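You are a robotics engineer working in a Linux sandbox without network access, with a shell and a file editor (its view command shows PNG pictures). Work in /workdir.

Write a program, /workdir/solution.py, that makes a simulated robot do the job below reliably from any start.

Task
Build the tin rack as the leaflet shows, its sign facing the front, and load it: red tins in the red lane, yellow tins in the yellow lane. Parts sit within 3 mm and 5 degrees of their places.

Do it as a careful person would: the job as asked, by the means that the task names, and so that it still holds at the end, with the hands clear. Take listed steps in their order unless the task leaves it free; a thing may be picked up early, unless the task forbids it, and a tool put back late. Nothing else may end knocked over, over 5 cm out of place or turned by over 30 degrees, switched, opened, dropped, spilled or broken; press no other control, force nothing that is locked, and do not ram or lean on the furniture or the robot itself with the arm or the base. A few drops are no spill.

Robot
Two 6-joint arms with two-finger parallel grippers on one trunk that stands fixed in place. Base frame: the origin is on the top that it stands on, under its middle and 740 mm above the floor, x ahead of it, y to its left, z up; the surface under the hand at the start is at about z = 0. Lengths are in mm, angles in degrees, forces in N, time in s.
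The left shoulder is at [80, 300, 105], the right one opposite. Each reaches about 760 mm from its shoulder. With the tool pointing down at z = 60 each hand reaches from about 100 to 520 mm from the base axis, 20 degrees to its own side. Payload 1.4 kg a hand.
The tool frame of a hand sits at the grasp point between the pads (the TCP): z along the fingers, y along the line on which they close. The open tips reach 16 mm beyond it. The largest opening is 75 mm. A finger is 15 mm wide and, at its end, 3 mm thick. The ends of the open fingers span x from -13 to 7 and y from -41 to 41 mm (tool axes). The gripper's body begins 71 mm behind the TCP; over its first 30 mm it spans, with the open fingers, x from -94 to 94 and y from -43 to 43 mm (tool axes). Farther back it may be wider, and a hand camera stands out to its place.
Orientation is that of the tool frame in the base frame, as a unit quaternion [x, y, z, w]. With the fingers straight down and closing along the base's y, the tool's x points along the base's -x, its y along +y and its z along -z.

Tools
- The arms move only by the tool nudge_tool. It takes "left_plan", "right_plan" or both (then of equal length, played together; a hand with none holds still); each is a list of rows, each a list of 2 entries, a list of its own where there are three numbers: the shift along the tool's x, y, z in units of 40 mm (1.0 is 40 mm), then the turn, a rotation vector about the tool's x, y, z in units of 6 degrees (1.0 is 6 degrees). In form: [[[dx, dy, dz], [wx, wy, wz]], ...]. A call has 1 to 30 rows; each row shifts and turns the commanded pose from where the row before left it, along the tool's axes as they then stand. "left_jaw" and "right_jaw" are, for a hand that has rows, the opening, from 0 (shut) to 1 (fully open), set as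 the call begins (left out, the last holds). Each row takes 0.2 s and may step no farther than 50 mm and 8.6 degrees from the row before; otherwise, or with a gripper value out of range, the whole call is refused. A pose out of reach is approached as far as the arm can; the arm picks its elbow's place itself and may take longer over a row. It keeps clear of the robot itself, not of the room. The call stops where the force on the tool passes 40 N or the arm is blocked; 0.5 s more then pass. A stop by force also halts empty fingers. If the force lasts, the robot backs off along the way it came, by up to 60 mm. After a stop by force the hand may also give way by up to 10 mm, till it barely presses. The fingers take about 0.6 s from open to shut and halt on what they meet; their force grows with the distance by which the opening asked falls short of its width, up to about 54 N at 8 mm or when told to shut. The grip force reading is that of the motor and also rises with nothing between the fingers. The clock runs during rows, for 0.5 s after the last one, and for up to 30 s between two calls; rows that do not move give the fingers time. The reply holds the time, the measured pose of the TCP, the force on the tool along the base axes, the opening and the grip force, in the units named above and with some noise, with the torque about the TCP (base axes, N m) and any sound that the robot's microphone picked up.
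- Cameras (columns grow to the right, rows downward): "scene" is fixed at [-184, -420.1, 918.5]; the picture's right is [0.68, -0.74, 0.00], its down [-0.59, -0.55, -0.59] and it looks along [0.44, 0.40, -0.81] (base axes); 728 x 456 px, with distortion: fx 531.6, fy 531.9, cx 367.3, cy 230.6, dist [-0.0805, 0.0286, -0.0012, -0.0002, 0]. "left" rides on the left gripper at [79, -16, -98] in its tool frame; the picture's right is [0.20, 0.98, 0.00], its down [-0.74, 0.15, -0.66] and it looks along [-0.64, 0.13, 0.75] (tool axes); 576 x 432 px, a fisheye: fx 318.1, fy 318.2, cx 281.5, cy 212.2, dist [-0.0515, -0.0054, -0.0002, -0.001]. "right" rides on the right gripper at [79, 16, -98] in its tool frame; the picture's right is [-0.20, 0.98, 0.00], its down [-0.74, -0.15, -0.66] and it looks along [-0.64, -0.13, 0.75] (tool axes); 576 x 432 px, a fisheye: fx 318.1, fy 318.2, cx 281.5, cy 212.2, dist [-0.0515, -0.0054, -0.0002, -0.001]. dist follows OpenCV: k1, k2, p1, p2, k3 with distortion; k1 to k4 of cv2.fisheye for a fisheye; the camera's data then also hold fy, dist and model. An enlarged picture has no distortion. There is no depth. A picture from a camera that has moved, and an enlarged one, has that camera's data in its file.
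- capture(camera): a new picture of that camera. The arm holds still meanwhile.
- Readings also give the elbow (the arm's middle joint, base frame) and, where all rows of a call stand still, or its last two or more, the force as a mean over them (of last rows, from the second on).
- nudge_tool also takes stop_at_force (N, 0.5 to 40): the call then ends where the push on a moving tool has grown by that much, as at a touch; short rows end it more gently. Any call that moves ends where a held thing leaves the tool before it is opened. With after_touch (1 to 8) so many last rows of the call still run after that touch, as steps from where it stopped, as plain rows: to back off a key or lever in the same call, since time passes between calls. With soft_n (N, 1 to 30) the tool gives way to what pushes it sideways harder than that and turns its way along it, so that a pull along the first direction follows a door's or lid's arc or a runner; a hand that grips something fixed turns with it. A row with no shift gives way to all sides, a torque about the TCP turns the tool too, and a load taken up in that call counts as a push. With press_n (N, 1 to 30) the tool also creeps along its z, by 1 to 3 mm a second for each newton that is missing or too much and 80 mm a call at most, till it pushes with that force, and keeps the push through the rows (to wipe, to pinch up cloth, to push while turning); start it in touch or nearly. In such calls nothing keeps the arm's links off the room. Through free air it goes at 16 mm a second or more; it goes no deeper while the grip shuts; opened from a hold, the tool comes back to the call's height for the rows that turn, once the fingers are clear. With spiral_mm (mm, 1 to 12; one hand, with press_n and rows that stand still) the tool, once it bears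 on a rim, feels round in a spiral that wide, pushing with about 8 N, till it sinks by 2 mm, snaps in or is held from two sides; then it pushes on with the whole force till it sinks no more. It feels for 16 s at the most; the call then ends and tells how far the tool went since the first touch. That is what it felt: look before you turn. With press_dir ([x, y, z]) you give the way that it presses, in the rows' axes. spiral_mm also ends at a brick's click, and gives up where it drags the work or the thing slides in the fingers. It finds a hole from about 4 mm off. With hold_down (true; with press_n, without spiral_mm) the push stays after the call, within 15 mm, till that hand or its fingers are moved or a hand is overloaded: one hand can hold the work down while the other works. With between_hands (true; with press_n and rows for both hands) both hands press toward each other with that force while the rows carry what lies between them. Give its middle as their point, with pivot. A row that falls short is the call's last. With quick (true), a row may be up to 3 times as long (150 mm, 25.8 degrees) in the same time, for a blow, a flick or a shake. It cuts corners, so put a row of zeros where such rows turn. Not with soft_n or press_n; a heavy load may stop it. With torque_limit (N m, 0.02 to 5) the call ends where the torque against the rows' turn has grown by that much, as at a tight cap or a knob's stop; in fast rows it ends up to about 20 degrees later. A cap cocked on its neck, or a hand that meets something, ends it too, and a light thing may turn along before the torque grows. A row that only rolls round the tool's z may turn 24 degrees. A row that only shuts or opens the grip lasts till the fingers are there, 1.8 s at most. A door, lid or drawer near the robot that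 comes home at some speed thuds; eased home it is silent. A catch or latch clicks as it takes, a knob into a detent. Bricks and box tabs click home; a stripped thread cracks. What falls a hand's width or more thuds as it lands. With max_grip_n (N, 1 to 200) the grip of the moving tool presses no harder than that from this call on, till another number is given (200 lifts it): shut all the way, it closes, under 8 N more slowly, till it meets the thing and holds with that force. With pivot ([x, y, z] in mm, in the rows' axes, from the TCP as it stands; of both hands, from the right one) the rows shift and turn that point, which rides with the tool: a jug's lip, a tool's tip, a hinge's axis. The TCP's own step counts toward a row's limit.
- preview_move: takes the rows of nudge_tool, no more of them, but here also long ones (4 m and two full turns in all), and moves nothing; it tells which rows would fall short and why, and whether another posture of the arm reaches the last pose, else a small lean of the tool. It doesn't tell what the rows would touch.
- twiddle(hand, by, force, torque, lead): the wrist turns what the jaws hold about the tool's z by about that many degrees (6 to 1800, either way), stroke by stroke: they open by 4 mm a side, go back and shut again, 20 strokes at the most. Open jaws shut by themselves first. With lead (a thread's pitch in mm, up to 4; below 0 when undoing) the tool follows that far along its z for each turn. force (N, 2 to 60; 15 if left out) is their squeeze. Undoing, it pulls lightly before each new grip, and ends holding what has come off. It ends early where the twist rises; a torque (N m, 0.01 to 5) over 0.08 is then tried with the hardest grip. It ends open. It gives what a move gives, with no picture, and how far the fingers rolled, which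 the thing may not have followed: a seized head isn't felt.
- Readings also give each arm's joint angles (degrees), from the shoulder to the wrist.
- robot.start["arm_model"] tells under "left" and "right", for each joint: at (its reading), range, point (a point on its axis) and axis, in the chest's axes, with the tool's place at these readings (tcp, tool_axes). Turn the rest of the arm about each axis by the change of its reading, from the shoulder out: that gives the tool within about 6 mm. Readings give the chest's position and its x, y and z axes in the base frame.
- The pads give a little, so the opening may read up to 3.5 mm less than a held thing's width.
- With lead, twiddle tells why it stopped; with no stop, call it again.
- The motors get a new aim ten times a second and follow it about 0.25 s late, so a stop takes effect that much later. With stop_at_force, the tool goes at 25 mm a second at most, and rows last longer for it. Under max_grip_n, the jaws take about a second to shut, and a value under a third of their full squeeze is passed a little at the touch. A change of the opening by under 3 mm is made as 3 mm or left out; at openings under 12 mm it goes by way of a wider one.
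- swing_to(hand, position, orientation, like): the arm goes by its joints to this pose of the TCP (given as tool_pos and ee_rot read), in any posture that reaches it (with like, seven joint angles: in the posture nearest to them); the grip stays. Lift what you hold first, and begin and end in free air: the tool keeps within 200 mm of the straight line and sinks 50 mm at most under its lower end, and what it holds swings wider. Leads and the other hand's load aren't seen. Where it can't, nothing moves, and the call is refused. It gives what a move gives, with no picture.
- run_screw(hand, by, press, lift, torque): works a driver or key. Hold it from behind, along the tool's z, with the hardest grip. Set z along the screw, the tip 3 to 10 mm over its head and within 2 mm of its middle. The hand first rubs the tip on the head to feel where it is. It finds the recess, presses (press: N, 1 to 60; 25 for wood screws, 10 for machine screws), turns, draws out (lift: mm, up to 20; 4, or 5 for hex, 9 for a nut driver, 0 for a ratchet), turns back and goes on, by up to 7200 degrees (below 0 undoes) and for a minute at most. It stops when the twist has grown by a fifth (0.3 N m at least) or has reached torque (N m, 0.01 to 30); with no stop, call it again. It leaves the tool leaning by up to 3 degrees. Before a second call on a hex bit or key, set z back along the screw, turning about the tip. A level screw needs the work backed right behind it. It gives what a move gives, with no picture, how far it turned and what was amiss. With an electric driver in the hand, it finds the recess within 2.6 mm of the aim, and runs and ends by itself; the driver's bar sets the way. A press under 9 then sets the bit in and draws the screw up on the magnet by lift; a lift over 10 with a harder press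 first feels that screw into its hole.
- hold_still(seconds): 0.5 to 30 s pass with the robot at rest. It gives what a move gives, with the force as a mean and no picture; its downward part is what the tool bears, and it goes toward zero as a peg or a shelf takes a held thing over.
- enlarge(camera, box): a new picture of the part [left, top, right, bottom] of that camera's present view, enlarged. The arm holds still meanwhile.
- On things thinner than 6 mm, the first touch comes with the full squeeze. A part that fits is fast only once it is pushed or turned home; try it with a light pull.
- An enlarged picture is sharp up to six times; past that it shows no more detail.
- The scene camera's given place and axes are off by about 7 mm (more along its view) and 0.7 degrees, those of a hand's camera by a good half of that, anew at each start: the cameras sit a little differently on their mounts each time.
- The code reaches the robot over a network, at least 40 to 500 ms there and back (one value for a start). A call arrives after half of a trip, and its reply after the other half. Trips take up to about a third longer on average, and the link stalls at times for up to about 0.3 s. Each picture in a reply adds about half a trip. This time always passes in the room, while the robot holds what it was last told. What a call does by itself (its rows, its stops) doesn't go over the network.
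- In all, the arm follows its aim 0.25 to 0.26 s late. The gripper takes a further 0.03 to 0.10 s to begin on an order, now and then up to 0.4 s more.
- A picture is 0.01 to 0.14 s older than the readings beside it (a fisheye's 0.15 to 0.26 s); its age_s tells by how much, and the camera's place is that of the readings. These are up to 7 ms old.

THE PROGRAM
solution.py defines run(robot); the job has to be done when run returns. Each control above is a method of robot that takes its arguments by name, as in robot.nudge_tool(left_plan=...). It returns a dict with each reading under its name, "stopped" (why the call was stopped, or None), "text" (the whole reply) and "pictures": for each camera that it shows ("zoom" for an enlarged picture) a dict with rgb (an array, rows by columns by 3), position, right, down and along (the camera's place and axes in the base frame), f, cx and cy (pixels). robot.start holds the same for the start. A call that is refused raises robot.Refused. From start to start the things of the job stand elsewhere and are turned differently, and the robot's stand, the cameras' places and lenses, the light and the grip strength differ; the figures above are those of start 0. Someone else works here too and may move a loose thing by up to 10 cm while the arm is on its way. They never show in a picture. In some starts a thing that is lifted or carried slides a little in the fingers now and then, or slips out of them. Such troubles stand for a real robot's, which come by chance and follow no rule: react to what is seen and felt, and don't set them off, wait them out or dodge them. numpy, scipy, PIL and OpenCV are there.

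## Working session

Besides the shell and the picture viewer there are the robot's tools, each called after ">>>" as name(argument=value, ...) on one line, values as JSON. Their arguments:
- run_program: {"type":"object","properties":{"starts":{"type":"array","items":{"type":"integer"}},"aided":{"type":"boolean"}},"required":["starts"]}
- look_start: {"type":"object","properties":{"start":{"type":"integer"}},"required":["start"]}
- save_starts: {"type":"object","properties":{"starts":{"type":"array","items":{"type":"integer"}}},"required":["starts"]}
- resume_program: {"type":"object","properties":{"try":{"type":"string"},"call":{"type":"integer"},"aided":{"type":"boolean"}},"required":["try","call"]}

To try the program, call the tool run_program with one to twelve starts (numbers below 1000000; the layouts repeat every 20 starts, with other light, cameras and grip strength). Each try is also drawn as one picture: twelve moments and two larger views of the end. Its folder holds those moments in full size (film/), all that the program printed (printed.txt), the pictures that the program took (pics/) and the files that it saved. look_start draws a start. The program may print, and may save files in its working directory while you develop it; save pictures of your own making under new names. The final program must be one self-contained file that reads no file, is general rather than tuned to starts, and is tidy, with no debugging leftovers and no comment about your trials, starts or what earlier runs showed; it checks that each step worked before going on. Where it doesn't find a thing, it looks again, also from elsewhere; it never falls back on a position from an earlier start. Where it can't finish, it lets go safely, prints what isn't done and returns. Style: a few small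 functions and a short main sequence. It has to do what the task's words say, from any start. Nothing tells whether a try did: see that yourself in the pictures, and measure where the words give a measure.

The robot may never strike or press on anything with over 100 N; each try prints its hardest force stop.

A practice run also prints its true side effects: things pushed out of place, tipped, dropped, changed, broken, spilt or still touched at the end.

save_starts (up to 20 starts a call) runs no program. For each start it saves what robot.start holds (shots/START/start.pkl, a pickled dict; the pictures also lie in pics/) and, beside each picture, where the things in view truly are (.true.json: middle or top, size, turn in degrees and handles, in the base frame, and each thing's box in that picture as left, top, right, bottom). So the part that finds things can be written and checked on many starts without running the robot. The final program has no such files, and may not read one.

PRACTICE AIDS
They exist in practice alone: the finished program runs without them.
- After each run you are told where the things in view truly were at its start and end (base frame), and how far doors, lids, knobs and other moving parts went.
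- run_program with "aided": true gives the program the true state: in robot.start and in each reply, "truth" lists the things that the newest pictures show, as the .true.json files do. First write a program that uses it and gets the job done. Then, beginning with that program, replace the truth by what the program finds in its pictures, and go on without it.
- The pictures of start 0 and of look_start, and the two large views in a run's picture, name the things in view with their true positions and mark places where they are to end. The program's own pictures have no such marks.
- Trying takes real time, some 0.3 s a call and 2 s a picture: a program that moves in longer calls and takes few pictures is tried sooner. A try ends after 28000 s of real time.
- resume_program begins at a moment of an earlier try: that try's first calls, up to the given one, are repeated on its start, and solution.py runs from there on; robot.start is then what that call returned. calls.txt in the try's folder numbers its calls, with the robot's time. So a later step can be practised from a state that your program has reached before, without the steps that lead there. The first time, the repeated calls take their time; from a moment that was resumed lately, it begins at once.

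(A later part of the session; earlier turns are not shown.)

View /workdir/runs/003_start0/film.png

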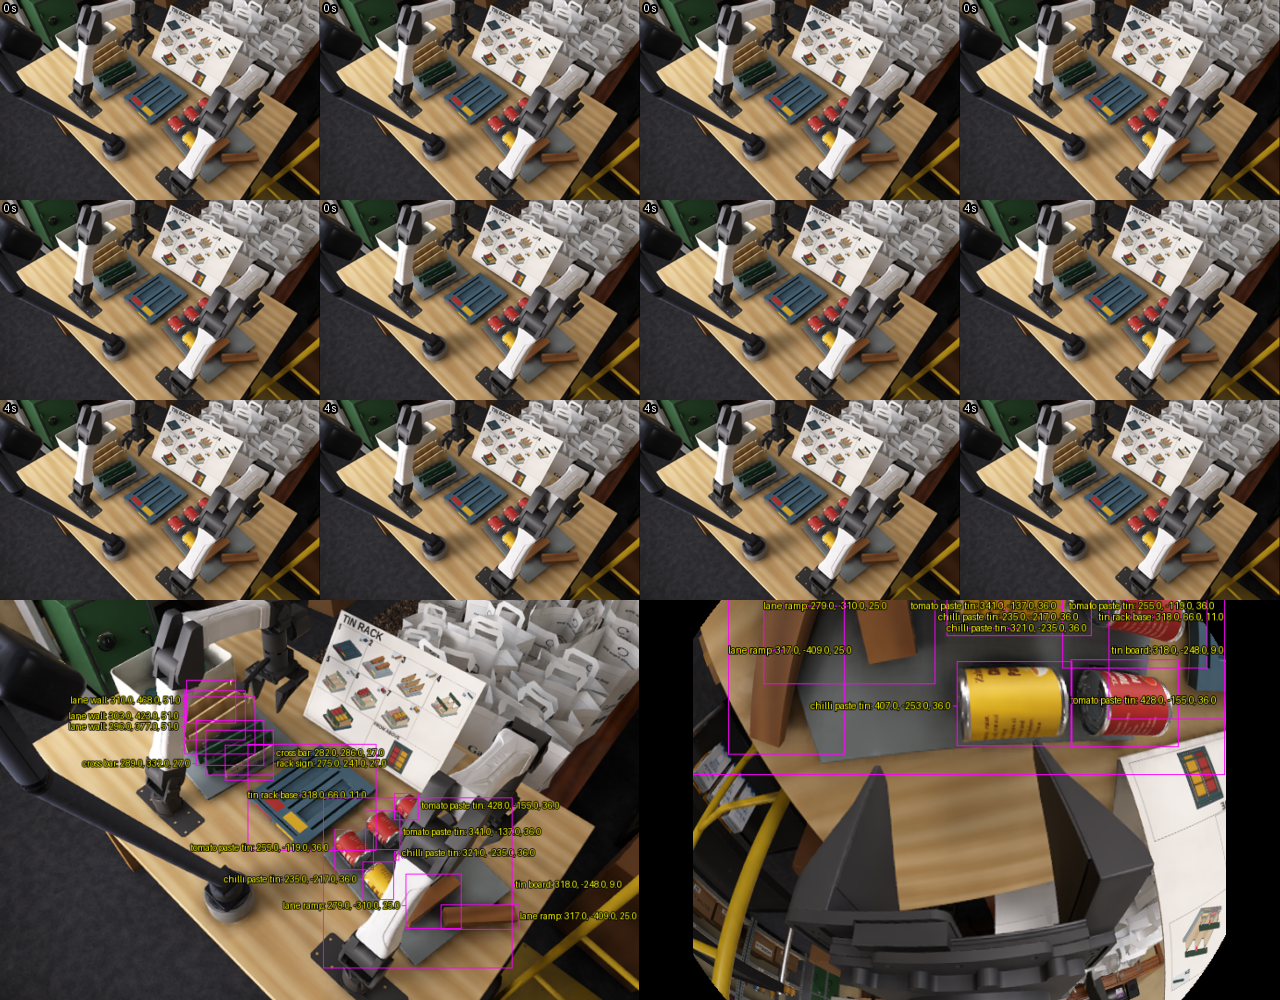

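```bash
cd /workdir
cat > solution.py <<'E'
import numpy as np, time, os, sys, pickle
from scipy.spatial.transform import Rotation as Rot
def show(tag,r,h='left'):
    if h+'_tool_pos' not in r: print(tag,list(r.keys())); return
    R=Rot.from_quat(r[h+'_ee_rot'])*Rot.from_quat([0,1,0,0]).inv()
    print(tag,r['time'],r[h+'_tool_pos'],np.round(R.as_rotvec(degrees=True),2),r[h+'_wrist_force'],list(r.get('pictures',{})),r['stopped'])
def run(robot):
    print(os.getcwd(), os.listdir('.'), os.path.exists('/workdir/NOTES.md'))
    show('start',robot.start)
    Z=[[0,0,0],[0,0,0]]
    r=robot.nudge_tool(left_plan=[Z]); show('zero',r); print(r['text']); print(list(r.keys())); print(r.get('truth',[None])[:2])
    r=robot.nudge_tool(left_plan=[Z]); show('zero',r)
    r=robot.nudge_tool(left_plan=[[[0,0,-1],[0,0,0]]]*2); show('up80',r)
    r=robot.hold_still(seconds=1); show('hold',r)
    r=robot.nudge_tool(left_plan=[[[1,0,0],[0,0,0]]]*2); show('back80',r)
    r=robot.hold_still(seconds=1); show('hold',r)
    for i in range(5):
        r=robot.nudge_tool(left_plan=[[[0,1/40,0],[0,0,0]]]); show('y+1',r)
    for i in range(7):
        r=robot.nudge_tool(left_plan=[[[0,-1/40,0],[0,0,0]]]); show('y-1',r)
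    r=robot.capture(camera='left'); show('cap',r); print(r['text'])
    r=robot.enlarge(camera='left',box=[150,0,430,210]); show('enl',r); print({k:(v.shape if k=='rgb' else v) for k,v in r['pictures']['zoom'].items()})
    r=robot.preview_move(left_plan=[[[-12,0,0],[0,0,0]]]); print(r)
E
```

```text
(no output)
```

>>> run_program(starts=[0], aided=true)

```text
start 0: the program ran to its end; ended at 22 s after 21 calls; force stops 0; side effects: none; picture: runs/005_start0/film.png
truly, at the start (base frame, mm): tin rack base middle [318.0, 66.0, 11.0], turned -94.0 degrees; lane wall middle [310.0, 468.0, 51.0], turned -99.0 degrees; lane wall middle [303.0, 423.0, 51.0], turned -99.0 degrees; lane wall middle [296.0, 377.0, 51.0], turned -99.0 degrees; cross bar middle [289.0, 332.0, 27.0], turned -9.0 degrees; cross bar middle [282.0, 286.0, 27.0], turned -9.0 degrees; lane ramp middle [279.0, -310.0, 25.0], turned 80.0 degrees; lane ramp middle [317.0, -409.0, 25.0], turned 47.0 degrees; tomato paste tin middle [255.0, -119.0, 36.0], turned -101.0 degrees; tomato paste tin middle [341.0, -137.0, 36.0], turned -101.0 degrees; tomato paste tin middle [428.0, -155.0, 36.0], turned -101.0 degrees; chilli paste tin middle [235.0, -217.0, 36.0], turned -101.0 degrees; chilli paste tin middle [321.0, -235.0, 36.0], turned -101.0 degrees; chilli paste tin middle [407.0, -253.0, 36.0], turned -101.0 degrees; rack sign middle [275.0, 241.0, 27.0], turned -9.0 degrees; tin board middle [318.0, -248.0, 9.0], turned -102.0 degrees
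truly, at the end (base frame, mm): tin rack base middle [318.0, 66.0, 11.0], turned -94.0 degrees; lane wall middle [310.0, 468.0, 51.0], turned -99.0 degrees; lane wall middle [303.0, 423.0, 51.0], turned -99.0 degrees; lane wall middle [296.0, 377.0, 51.0], turned -99.0 degrees; cross bar middle [289.0, 332.0, 27.0], turned -9.0 degrees; cross bar middle [282.0, 286.0, 27.0], turned -9.0 degrees; lane ramp middle [279.0, -310.0, 25.0], turned 80.0 degrees; lane ramp middle [317.0, -409.0, 25.0], turned 47.0 degrees; tomato paste tin middle [255.0, -119.0, 36.0], turned -101.0 degrees; tomato paste tin middle [341.0, -137.0, 36.0], turned -101.0 degrees; tomato paste tin middle [428.0, -155.0, 36.0], turned -101.0 degrees; chilli paste tin middle [235.0, -217.0, 36.0], turned -101.0 degrees; chilli paste tin middle [321.0, -235.0, 36.0], turned -101.0 degrees; chilli paste tin middle [407.0, -253.0, 36.0], turned -101.0 degrees; rack sign middle [275.0, 241.0, 27.0], turned -9.0 degrees; tin board middle [318.0, -248.0, 9.0], turned -102.0 degrees
m and 0.0 degrees; no clear posture reaches the last pose from here)', 'left hand would fall short': 'row 1 (row 1: joint 4 at its end (1 is at the shoulder); short by 396.0 mm and 0.0 degrees; no clear posture reaches the last pose from here)', 'truth': [{'name': 'tin rack base', 'centre': [318.0, 66.0, 11.0], 'size': [200.0, 244.0, 21.0], 'yaw': -94.0, 'tilt': 0, 'foot_top_z': [0.0, 21.0]}, {'name': 'lane wall', 'centre': [310.0, 468.0, 51.0], 'size': [6.0, 210.0, 83.0], 'yaw': -99.0, 'tilt': 0, 'foot_top_z': [9.0, 92.0]}, {'name': 'lane wall', 'centre': [303.0, 423.0, 51.0], 'size': [6.0, 210.0, 83.0], 'yaw': -99.0, 'tilt': 0, 'foot_top_z': [9.0, 92.0]}, {'name': 'lane wall', 'centre': [296.0, 377.0, 51.0], 'size': [6.0, 210.0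, 83.0], 'yaw': -99.0, 'tilt': 0, 'foot_top_z': [9.0, 92.0]}, {'name': 'cross bar', 'centre': [289.0, 332.0, 27.0], 'size': [196.0, 6.0, 36.0], 'yaw': -9.0, 'tilt': 0, 'foot_top_z': [9.0, 45.0]}, {'name': 'cross bar', 'centre': [282.0, 286.0, 27.0], 'size': [196.0, 6.0, 36.0], 'yaw': -9.0, 'tilt': 0, 'foot_top_z': [9.0, 45.0]}, {'name': 'lane ramp', 'centre': [279.0, -310.0, 25.0], 'size': [34.0, 152.0, 32.0], 'yaw': 80.0, 'tilt': 0, 'foot_top_z': [9.0, 41.0]}, {'name': 'lane ramp', 'centre': [317.0, -409.0, 25.0], 'size': [34.0, 152.0, 32.0], 'yaw': 47.0, 'tilt': 0, 'foot_top_z': [9.0, 41.0]}, {'name': 'tomato paste tin', 'centre': [255.0, -119.0, 36.0], 'size': [53.0, 53.0, 70.0], 'yaw': -101.0, 'tilt': 90, 'foot_top_z': [9.0, 62.0]}, {'name': 'tomato paste tin', 'centre': [341.0, -137.0, 36.0], 'size': [53.0, 53.0, 70.0], 'yaw': -101.0, 'tilt': 90, 'foot_top_z': [9.0, 62.0]}, {'name': 'tomato paste tin', 'centre': [428.0, -155.0, 36.0], 'size': [53.0, 53.0, 70.0], 'yaw': -101.0, 'tilt': 90, 'foot_top_z': [9.0, 62.0]}, {'name': 'chilli paste tin', 'centre': [235.0, -217.0, 36.0], 'size': [53.0, 53.0, 70.0], 'yaw': -101.0, 'tilt': 90, 'foot_top_z': [9.0, 62.0]}, {'name': 'chilli paste tin', 'centre': [321.0, -235.0, 36.0], 'size': [53.0, 53.0, 70.0], 'yaw': -101.0, 'tilt': 90, 'foot_top_z': [9.0, 62.0]}, {'name': 'chilli paste tin', 'centre': [407.0, -253.0, 36.0], 'size': [53.0, 53.0, 70.0], 'yaw': -101.0, 'tilt': 90, 'foot_top_z': [9.0, 62.0]}, {'name': 'rack sign', 'centre': [275.0, 241.0, 27.0], 'size': [140.0, 3.0, 36.0], 'yaw': -9.0, 'tilt': 0, 'foot_top_z': [9.0, 45.0]}, {'name': 'tin board', 'centre': [318.0, -248.0, 9.0], 'size': [310.0, 280.0, 17.0], 'yaw': -102.0, 'tilt': 0, 'foot_top_z': [0.0, 17.0]}], 'pictures': {}}
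```

```bash
cd /workdir; cut -c1-420 runs/005_start0/printed.txt | head -70; ls runs/005_start0/pics | wc -l
```

```text
/workdir/runs/005_start0 ['.link', 'solution.py', 'printed.txt', 'pics'] True
start 0.0 [396.1, 296.1, 120.6] [-0.34  0.69  0.11] [-0.1, -0.6, 1.1] ['scene', 'right', 'left'] None
zero 0.9 [396.1, 295.9, 120.6] [-0.34  0.69  0.  ] [-0.1, 0.2, -0.1] [] None
time: 0.9
left_tool_pos: [396.1, 295.9, 120.6]
left_ee_rot: [0.0, 1.0, -0.003, -0.006]
left_wrist_force: [-0.1, 0.2, -0.1]
left_mean force: [-0.14, 0.06, 0.12]
left_wrist_torque: [0.0, -0.01, 0.0]
left_finger_gap: 74.9
left_finger_force: 0.1
left_joint angles: [0.5, 24.9, 0.0, 75.3, 80.5, 89.6, 0.5]
left_elbow: [191.0, 299.1, 345.0]
right_tool_pos: [397.0, -295.8, 123.8]
right_ee_rot: [-0.008, 1.0, 0.004, -0.009]
right_wrist_force: [0.0, -0.1, -0.3]
right_mean force: [-0.18, 0.02, 0.03]
right_wrist_torque: [-0.01, 0.02, -0.04]
right_finger_gap: 74.9
right_finger_force: 0.0
right_joint angles: [0.6, 25.5, 0.0, 73.6, 81.8, 89.5, -0.4]
right_elbow: [194.2, -298.8, 343.1]
left joints allow a turn about the tool's z of: [120.0, -120.0]
chest position: [-0.1, 0.1, 105.1]
chest axes: [[1.0, 0.0, 0.0], [0.0, 1.0, 0.0], [0.0, 0.0, 1.0]]
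['stopped', 'text', 'time', 'left_tool_pos', 'left_ee_rot', 'left_wrist_force', 'left_mean force', 'left_wrist_torque', 'left_finger_gap', 'left_finger_force', 'left_joint angles', 'left_elbow', 'right_tool_pos', 'right_ee_rot', 'right_wrist_force', 'right_mean force', 'right_wrist_torque', 'right_finger_gap', 'right_finger_force', 'right_joint angles', 'right_elbow', "left joints allow a turn about the tool's z of",
[{'name': 'tin rack base', 'centre': [318.0, 66.0, 11.0], 'size': [200.0, 244.0, 21.0], 'yaw': -94.0, 'tilt': 0, 'foot_top_z': [0.0, 21.0]}, {'name': 'lane wall', 'centre': [310.0, 468.0, 51.0], 'size': [6.0, 210.0, 83.0], 'yaw': -99.0, 'tilt': 0, 'foot_top_z': [9.0, 92.0]}]
zero 1.9 [396.1, 295.9, 120.6] [-0.34  0.69  0.  ] [-0.5, 0.9, 0.3] [] None
up80 3.0 [394.7, 295.5, 153.2] [-0.34  0.23  0.  ] [-4.8, 0.6, -1.5] [] None
hold 4.8 [394.7, 295.5, 153.4] [-0.34  0.23  0.  ] [-2.4, -0.7, -1.9] [] None
back80 6.0 [318.1, 295.8, 151.9] [-0.34  0.69  0.  ] [2.4, 0.1, 0.9] [] None
hold 7.8 [317.5, 296.0, 151.5] [-0.34  0.8   0.  ] [2.4, -0.4, 1.9] [] None
y+1 8.9 [317.5, 296.0, 151.5] [-0.34  0.8   0.  ] [3.0, 0.5, 2.0] [] None
y+1 9.9 [317.1, 296.7, 151.1] [-0.34  0.92  0.11] [2.1, -0.3, 0.8] [] None
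y+1 10.9 [316.9, 297.1, 151.6] [-0.34  0.8   0.11] [1.9, 0.3, 0.8] [] None
y+1 11.9 [316.7, 298.9, 151.9] [-0.34  0.8   0.23] [2.2, -0.4, 1.1] [] None
y+1 13.0 [316.6, 299.9, 151.8] [-0.34  0.8   0.23] [1.7, -0.9, -0.5] [] None
y-1 14.0 [316.6, 299.9, 151.8] [-0.34  0.8   0.11] [1.0, 0.4, 0.7] [] None
y-1 15.0 [316.9, 299.3, 151.8] [-0.34  0.8   0.  ] [0.6, 0.5, 0.5] [] None
y-1 16.1 [316.8, 298.9, 151.8] [-0.46  0.8  -0.11] [0.9, -0.3, 0.4] [] None
y-1 17.1 [316.7, 298.0, 151.6] [-0.46  0.8   0.  ] [1.1, 0.2, 0.4] [] None
y-1 18.2 [316.3, 297.0, 151.8] [-0.46  0.8  -0.11] [1.9, -0.8, 0.1] [] None
y-1 19.2 [316.5, 296.1, 151.8] [-0.46  0.8  -0.11] [1.9, 0.4, 1.5] [] None
y-1 20.2 [316.6, 295.3, 151.7] [-0.46  0.8   0.  ] [1.0, 0.2, -0.1] [] None
cap ['stopped', 'text', 'taken', 'truth', 'pictures']
taken
enl ['stopped', 'text', '1.50 times; it has an f, cx and cy of its own', 'truth', 'pictures']
{'position': array([239.1, 279.1, 251.7]), 'right': array([-0.2019,  0.9794, -0.0025]), 'down': array([0.7475, 0.1557, 0.6457]), 'along': array([ 0.6329,  0.1285, -0.7635]), 'f': 476.6, 'cx': 266.0, 'cy': 510.8, 'age_s': 0.227, 'rgb': (576, 576, 3)}
{'stopped': None, 'text': 'left hand would fall short: row 1 (row 1: joint 4 at its end (1 is at the shoulder); short by 396.0 mm and 0.0 degrees; no clear posture reaches the last pose from here)', 'left hand would fall short': 'row 1 (row 1: joint 4 at its end (1 is at the shoulder); short by 396.0 mm and 0.0 degrees; no clear posture reaches the last pose from here)', 'truth': [{'name': 'tin rack base', 'centre': 
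10
```

```bash
cd /workdir; mkdir -p src; cat > kin0.py <<'E'
import pickle, numpy as np
from scipy.spatial.transform import Rotation as Rot
for s in (0,5,9):
  m=pickle.load(open(f'shots/{s}/start.pkl','rb'))['arm_model']
  for h in ('left','right'):
    a=m[h]; P=np.array(a['point']); A=np.array(a['axis']); q=a['at']
    # wrist point
    t=np.linalg.lstsq(np.c_[A[5],-A[6]],P[6]-P[5],rcond=None)[0]; W=P[5]+t[0]*A[5]
    R=np.array(a['tool_axes']).T
    d=P[4]-P[3]
    print(h,np.linalg.norm(P[3]-P[1]),np.linalg.norm(d),q[1]+q[3]-np.degrees(np.arctan2(np.hypot(*d[:2]),d[2])),np.round(R.T@(W-P[4]),2),np.round(R.T@(a['tcp']-W),2))
E
python3 kin0.py
cat > solution.py <<'E'
import numpy as np, cv2
def proj(p,X):
    d=np.array(X)-p['position']; x,y,z=d@p['right'],d@p['down'],d@p['along']
    x/=z;y/=z;r=x*x+y*y;k=p['dist'];s=1+k[0]*r+k[1]*r*r
    return p['f']*x*s+p['cx'],p['fy']*y*s+p['cy'],z
def run(robot):
    p=robot.start['pictures']['scene']
    T=robot.start['truth']
    # both hands back and out of the way
    for t in T:
        if t['name']=='tin rack base':
            c=np.array(t['centre'])
    walls=[t for t in T if t['name']=='lane wall']; bars=[t for t in T if t['name']=='cross bar']; ramps=[t for t in T if t['name']=='lane ramp']; tins=[t for t in T if 'paste' in t['name']]
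    pts=[c+[-70,0,10],c+[70,0,10],np.array(walls[1]['centre'])+[-70,0,0],np.array(walls[1]['centre'])+[70,0,0],np.array(bars[1]['centre'])+[-50,0,0],np.array(bars[1]['centre'])+[50,0,0],ramps[1]['centre'],tins[0]['centre']]
    for X in pts:
        u,v,z=proj(p,X)
        robot.enlarge(camera='scene',box=[int(u-45),int(v-28),int(u+45),int(v+28)])
E
```

```text
left 264.06400739214723 252.20963502610283 13.754482941375002 [-6.000e-02  4.400e-01  7.405e+01] [4.4000e+01 2.0000e-02 1.6627e+02]
right 264.08055589156885 252.22071683349088 13.743657548035415 [-3.000e-02 -6.300e-01  7.401e+01] [4.3990e+01 9.0000e-02 1.6631e+02]
left 264.0361717644005 252.21595905096885 13.767154706424819 [-6.000e-02  7.200e-01  7.405e+01] [ 4.4050e+01 -5.0000e-02  1.6624e+02]
right 263.98924220505654 252.24159054366905 13.771643382929213 [-2.000e-02 -5.000e-01  7.402e+01] [4.4000e+01 2.0000e-02 1.6629e+02]
left 264.07076703035494 252.24973736358973 13.744282156765195 [3.0e-02 5.7e-01 7.4e+01] [ 4.4020e+01 -2.0000e-02  1.6625e+02]
right 264.0363990058946 252.2246815837023 13.756374919120859 [-0.   -0.6  73.96] [ 4.3950e+01 -3.0000e-02  1.6629e+02]
```

>>> run_program(starts=[0,5], aided=true)

```text
start 0: the program ran to its end; ended at 4 s after 8 calls; force stops 0; side effects: none; picture: runs/006_start0/film.png
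truly, at the start (base frame, mm): tin rack base middle [318.0, 66.0, 11.0], turned -94.0 degrees; lane wall middle [310.0, 468.0, 51.0], turned -99.0 degrees; lane wall middle [303.0, 423.0, 51.0], turned -99.0 degrees; lane wall middle [296.0, 377.0, 51.0], turned -99.0 degrees; cross bar middle [289.0, 332.0, 27.0], turned -9.0 degrees; cross bar middle [282.0, 286.0, 27.0], turned -9.0 degrees; lane ramp middle [279.0, -310.0, 25.0], turned 80.0 degrees; lane ramp middle [317.0, -409.0, 25.0], turned 47.0 degrees; tomato paste tin middle [255.0, -119.0, 36.0], turned -101.0 degrees; tomato paste tin middle [341.0, -137.0, 36.0], turned -101.0 degrees; tomato paste tin middle [428.0, -155.0, 36.0], turned -101.0 degrees; chilli paste tin middle [235.0, -217.0, 36.0], turned -101.0 degrees; chilli paste tin middle [321.0, -235.0, 36.0], turned -101.0 degrees; chilli paste tin middle [407.0, -253.0, 36.0], turned -101.0 degrees; rack sign middle [275.0, 241.0, 27.0], turned -9.0 degrees; tin board middle [318.0, -248.0, 9.0], turned -102.0 degrees
truly, at the end (base frame, mm): tin rack base middle [318.0, 66.0, 11.0], turned -94.0 degrees; lane wall middle [310.0, 468.0, 51.0], turned -99.0 degrees; lane wall middle [303.0, 423.0, 51.0], turned -99.0 degrees; lane wall middle [296.0, 377.0, 51.0], turned -99.0 degrees; cross bar middle [289.0, 332.0, 27.0], turned -9.0 degrees; cross bar middle [282.0, 286.0, 27.0], turned -9.0 degrees; lane ramp middle [279.0, -310.0, 25.0], turned 80.0 degrees; lane ramp middle [317.0, -409.0, 25.0], turned 47.0 degrees; tomato paste tin middle [255.0, -119.0, 36.0], turned -101.0 degrees; tomato paste tin middle [341.0, -137.0, 36.0], turned -101.0 degrees; tomato paste tin middle [428.0, -155.0, 36.0], turned -101.0 degrees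; chilli paste tin middle [235.0, -217.0, 36.0], turned -101.0 degrees; chilli paste tin middle [321.0, -235.0, 36.0], turned -101.0 degrees; chilli paste tin middle [407.0, -253.0, 36.0], turned -101.0 degrees; rack sign middle [275.0, 241.0, 27.0], turned -9.0 degrees; tin board middle [318.0, -248.0, 9.0], turned -102.0 degrees

start 5: the program ran to its end; ended at 1 s after 8 calls; force stops 0; side effects: none; picture: runs/006_start5/film.png
truly, at the start (base frame, mm): tin rack base middle [307.0, 81.0, 11.0], turned -84.0 degrees; lane wall middle [345.0, 475.0, 51.0], turned -90.0 degrees; lane wall middle [345.0, 429.0, 51.0], turned -90.0 degrees; lane wall middle [345.0, 383.0, 51.0], turned -90.0 degrees; cross bar middle [345.0, 337.0, 27.0], turned 0.0 degrees; cross bar middle [345.0, 291.0, 27.0], turned 0.0 degrees; lane ramp middle [291.0, -429.0, 16.0], turned 90.0 degrees; lane ramp middle [484.0, -329.0, 25.0], turned 115.0 degrees; tomato paste tin middle [257.0, -107.0, 36.0], turned -103.0 degrees; tomato paste tin middle [345.0, -107.0, 36.0], turned -103.0 degrees; tomato paste tin middle [433.0, -107.0, 36.0], turned -103.0 degrees; chilli paste tin middle [257.0, -207.0, 36.0], turned -103.0 degrees; chilli paste tin middle [345.0, -207.0, 36.0], turned -103.0 degrees; chilli paste tin middle [433.0, -207.0, 36.0], turned -103.0 degrees; rack sign middle [345.0, 245.0, 27.0], turned 0.0 degrees; plywood parts board middle [345.0, 360.0, 15.0], turned -90.0 degrees
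truly, at the end (base frame, mm): tin rack base middle [307.0, 81.0, 11.0], turned -84.0 degrees; lane wall middle [345.0, 475.0, 51.0], turned -90.0 degrees; lane wall middle [345.0, 429.0, 51.0], turned -90.0 degrees; lane wall middle [345.0, 383.0, 51.0], turned -90.0 degrees; cross bar middle [345.0, 337.0, 27.0], turned 0.0 degrees; cross bar middle [345.0, 291.0, 27.0], turned 0.0 degrees; lane ramp middle [291.0, -429.0, 16.0], turned 90.0 degrees; lane ramp middle [484.0, -329.0, 25.0], turned 115.0 degrees; tomato paste tin middle [257.0, -107.0, 36.0], turned -103.0 degrees; tomato paste tin middle [345.0, -107.0, 36.0], turned -103.0 degrees; tomato paste tin middle [433.0, -107.0, 36.0], turned -103.0 degrees; chilli paste tin middle [257.0, -207.0, 36.0], turned -103.0 degrees; chilli paste tin middle [345.0, -207.0, 36.0], turned -103.0 degrees; chilli paste tin middle [433.0, -207.0, 36.0], turned -103.0 degrees; rack sign middle [345.0, 245.0, 27.0], turned 0.0 degrees; plywood parts board middle [345.0, 360.0, 15.0], turned -90.0 degrees
```

```bash
cd /workdir; cat > mont.py <<'E'
import sys,cv2,numpy as np
def mont(files,out,cols=2,scale=1.0,gamma=1.0):
    ims=[cv2.imread(f) if isinstance(f,str) else f for f in files]
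    h=max(i.shape[0] for i in ims); w=max(i.shape[1] for i in ims)
    ims=[cv2.copyMakeBorder(i,0,h-i.shape[0],0,w-i.shape[1],cv2.BORDER_CONSTANT) for i in ims]
    while len(ims)%cols: ims.append(ims[0]*0)
    m=np.vstack([np.hstack(ims[j:j+cols]) for j in range(0,len(ims),cols)])
    if gamma!=1: m=(255*(m/255.)**gamma).astype(np.uint8)
    if scale!=1: m=cv2.resize(m,None,fx=scale,fy=scale,interpolation=cv2.INTER_AREA)
    cv2.imwrite(out,m)
if __name__=='__main__':
    mont(sys.argv[5:],sys.argv[1],int(sys.argv[2]),float(sys.argv[3]),float(sys.argv[4]))
E
python3 mont.py v/a.png 2 1 0.7 runs/006_start0/pics/00[1-6]_zoom.png; python3 mont.py v/b.png 2 1 0.7 runs/006_start5/pics/00[1345]_zoom.png runs/006_start0/pics/00[78]_zoom.png
```

```text
(no output)
```

View /workdir/v/a.png

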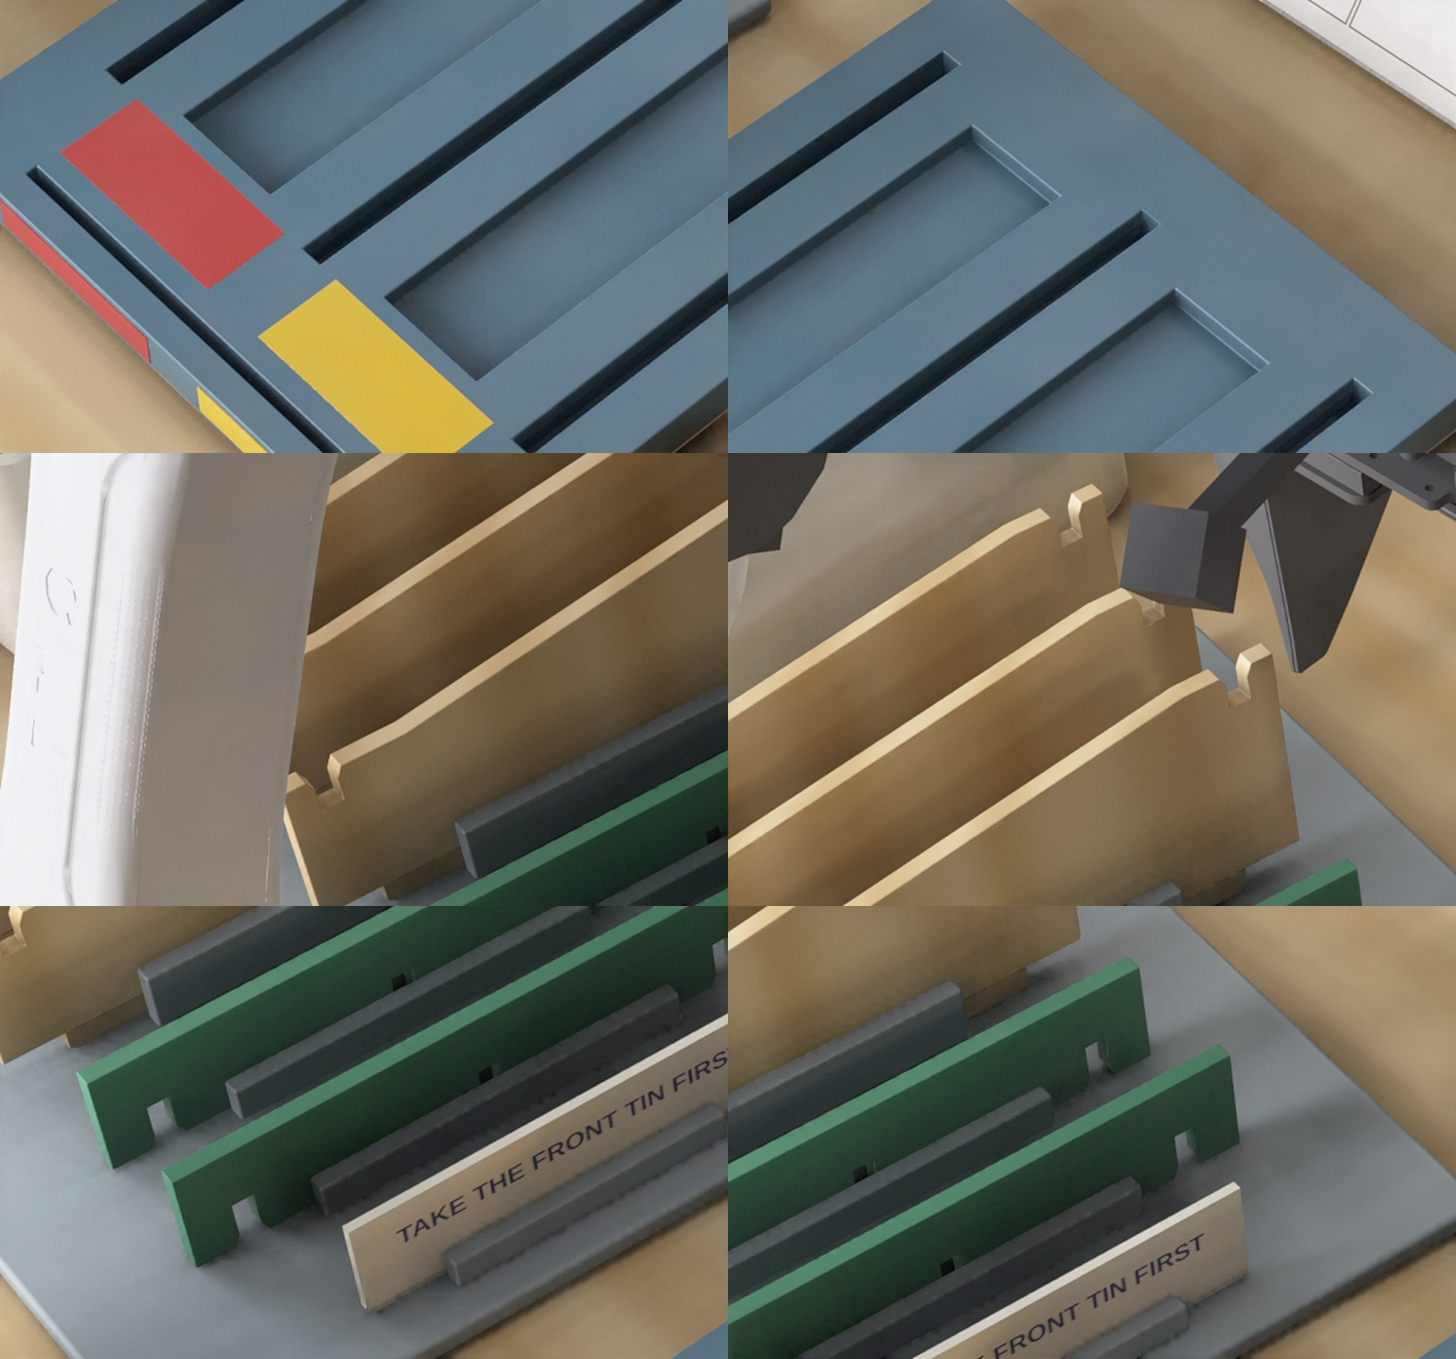

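View /workdir/v/b.png

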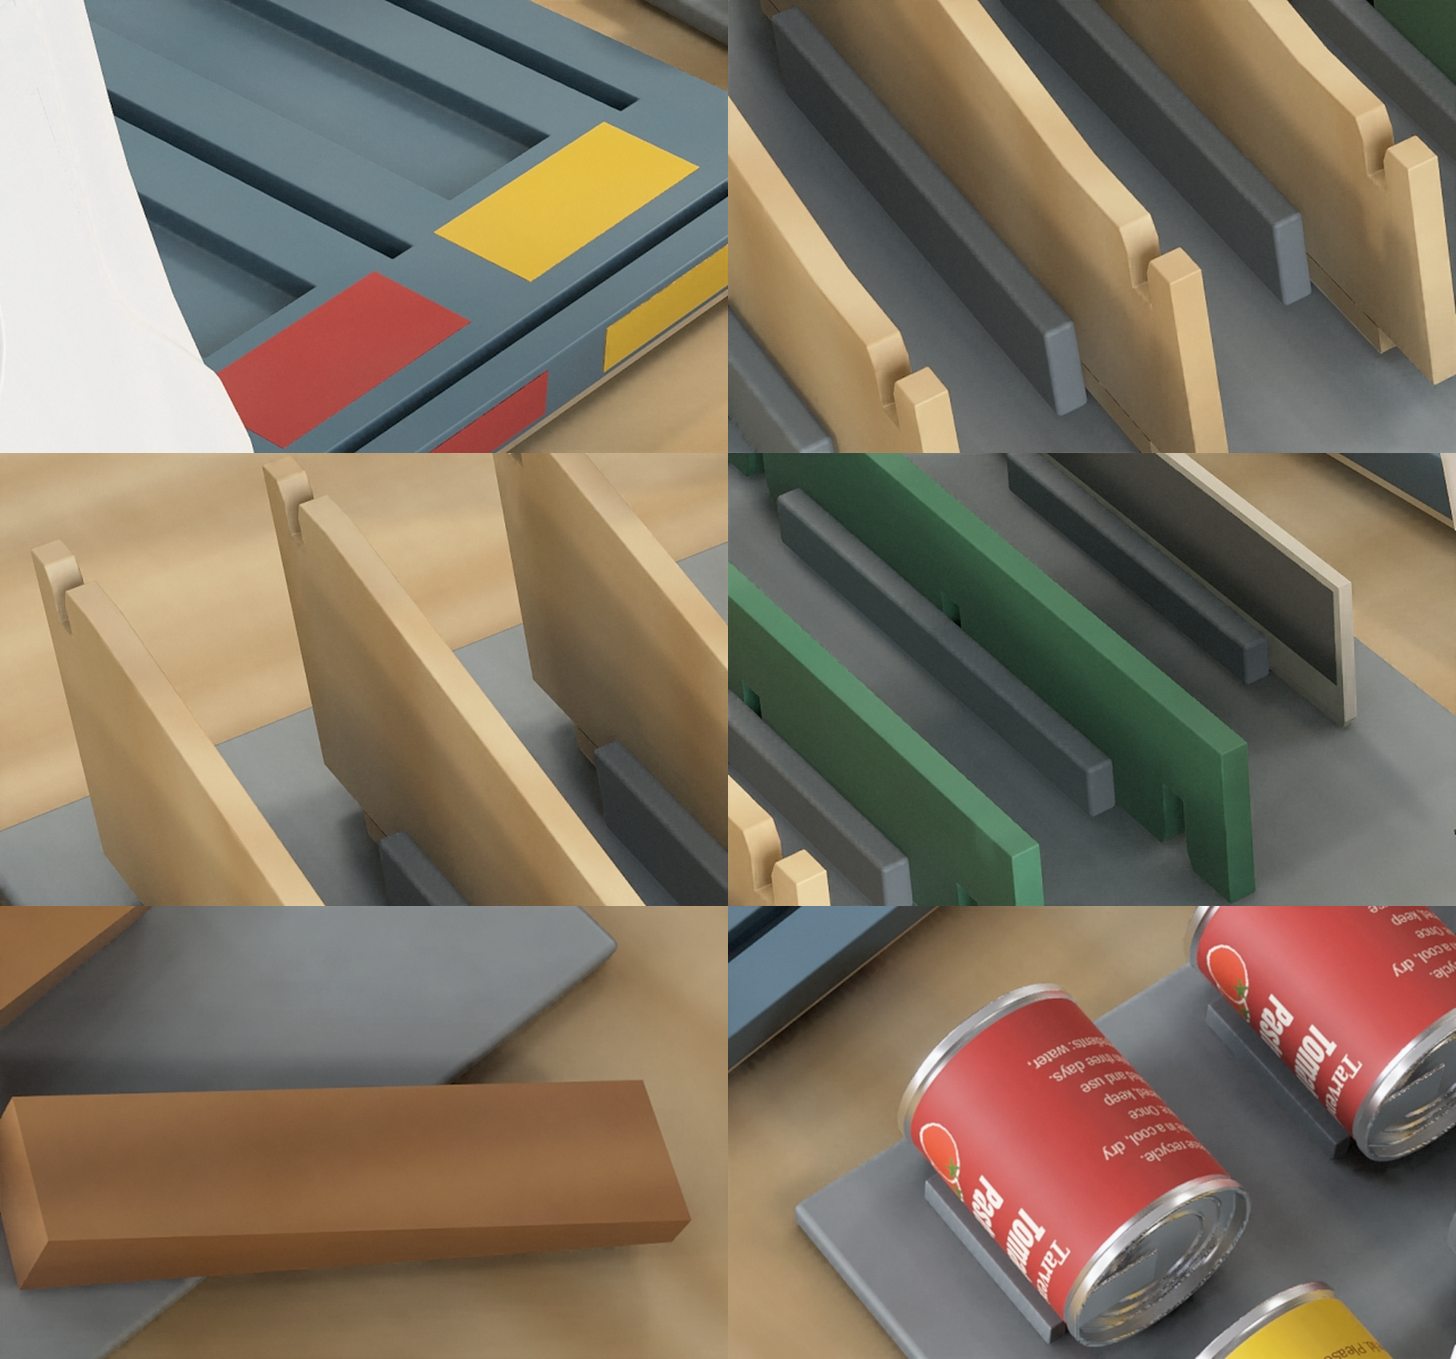

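```bash
cd /workdir; cat > rect.py <<'E'
import json,cv2,numpy as np
from scipy.spatial.transform import Rotation as Rot
from scipy.optimize import least_squares
def load(f):
    p=json.load(open(f+'.json')); p={k:(np.array(v) if isinstance(v,list) else v) for k,v in p.items()}
    p['rgb']=cv2.imread(f+'.png')[...,::-1]; return p
def proj(p,X,corr=None):
    R=np.array([p['right'],p['down'],p['along']]); d=(X-p['position'])@R.T
    if corr is not None: d=Rot.from_rotvec(corr[:3]).apply(d)+corr[3:]
    return np.stack([p['f']*d[...,0]/d[...,2]+p['cx'],p['f']*d[...,1]/d[...,2]+p['cy']],-1)
def rect(ps,o,ex,ey,xr,yr,s,corr=None,grid=10):
    X,Y=np.meshgrid(np.arange(xr[0],xr[1],1/s),np.arange(yr[1],yr[0],-1/s))
    P=(o+X[...,None]*ex+Y[...,None]*ey).reshape(-1,3); out=np.zeros(X.shape+(3,),np.uint8)
    for p in ps:
        uv=proj(p,P,corr).reshape(X.shape+(2,)).astype(np.float32)
        im=cv2.remap(p['rgb'],uv[...,0],uv[...,1],cv2.INTER_CUBIC); h,w=p['rgb'].shape[:2]
        ok=(uv[...,0]>1)&(uv[...,0]<w-2)&(uv[...,1]>1)&(uv[...,1]<h-2); out[ok]=im[ok]
    out=np.ascontiguousarray((255*(out[...,::-1]/255.)**.7).astype(np.uint8))
    for x in range(int(np.ceil(xr[0]/grid))*grid,int(xr[1]),grid):
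        for y in range(int(np.ceil(yr[0]/grid))*grid,int(yr[1]),grid):
            cv2.circle(out,(int((x-xr[0])*s),int((yr[1]-y)*s)),1,(255,255,255),-1)
        if x%(2*grid)==0: cv2.putText(out,str(x),(int((x-xr[0])*s)-10,12),0,.4,(255,255,255))
    for y in range(int(np.ceil(yr[0]/grid))*grid,int(yr[1]),grid):
        if y%(2*grid)==0: cv2.putText(out,str(y),(0,int((yr[1]-y)*s)+4),0,.4,(255,255,255))
    return out
E
cat > t1.py <<'E'
from rect import *
p=load('runs/003_start0/pics/006_zoom')
a=np.radians(-94); ex=np.array([np.cos(a),np.sin(a),0]); ey=np.array([-np.sin(a),np.cos(a),0]); o=np.array([318,66,21.])
C=np.array([o+x*ex+y*ey for x,y in[(-100,-122),(100,-122),(100,122),(-100,122)]])
uv=np.array([[855-728,231],[1057-728,420],[1328-728,211],[1126-728,49]])
print(proj(p,C))
r=least_squares(lambda c:np.r_[(proj(p,C,c)-uv).ravel(),c[:3]*50,c[3:]/10],np.zeros(6)); print(r.x,r.fun)
np.save('corr0.npy',r.x)
ps=[p]+[load(f'runs/006_start0/pics/00{i}_zoom') for i in (1,2)]
im=rect(ps,o,ex,ey,(-110,110),(-135,130),4,r.x)
cv2.imwrite('v/a.png',im)
E
python3 t1.py
```

```text
[[135.75581884 223.84035894]
 [339.87875965 413.02987056]
 [610.83185425 196.54498891]
 [404.30219137  37.71114156]]
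[-0.00845206 -0.00755336  0.01450334  2.07515333 -2.80433414  6.52494061] [ 0.72153849 -0.76292702 -0.57763843  1.04826293  0.43858276 -0.8953866
 -0.59161881  0.57814797 -0.42260307 -0.37766822  0.72516699  0.20751533
 -0.28043341  0.65249406]
```

View /workdir/v/a.png

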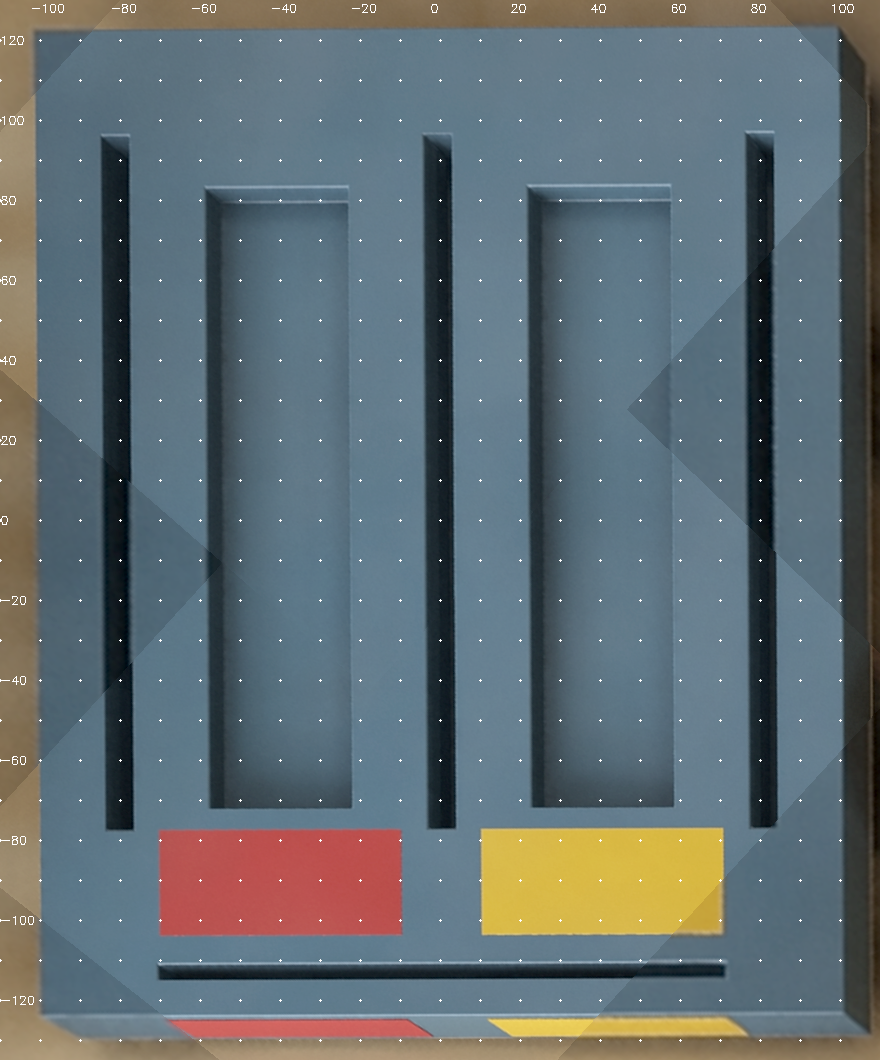

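```bash
cd /workdir; cat > t1.py <<'E'
from rect import *
corr=np.load('corr0.npy')
ps=[load('runs/003_start0/pics/007_zoom')]+[load(f'runs/006_start0/pics/00{i}_zoom') for i in (3,4,5,6)]
a=np.radians(-9); ex=np.array([np.cos(a),np.sin(a),0]); n=np.array([np.sin(a),-np.cos(a),0]); ez=np.array([0,0,1.])
i1=rect(ps,np.array([296,377,9.])+3*n,ex,ez,(-120,120),(-10,95),5,corr)
i2=rect(ps,np.array([282,286,9.])+3*n,ex,ez,(-120,120),(-10,45),5,corr)
cv2.imwrite('v/a.png',np.vstack([i1,i2]))
E
python3 t1.py
```

```text
(no output)
```

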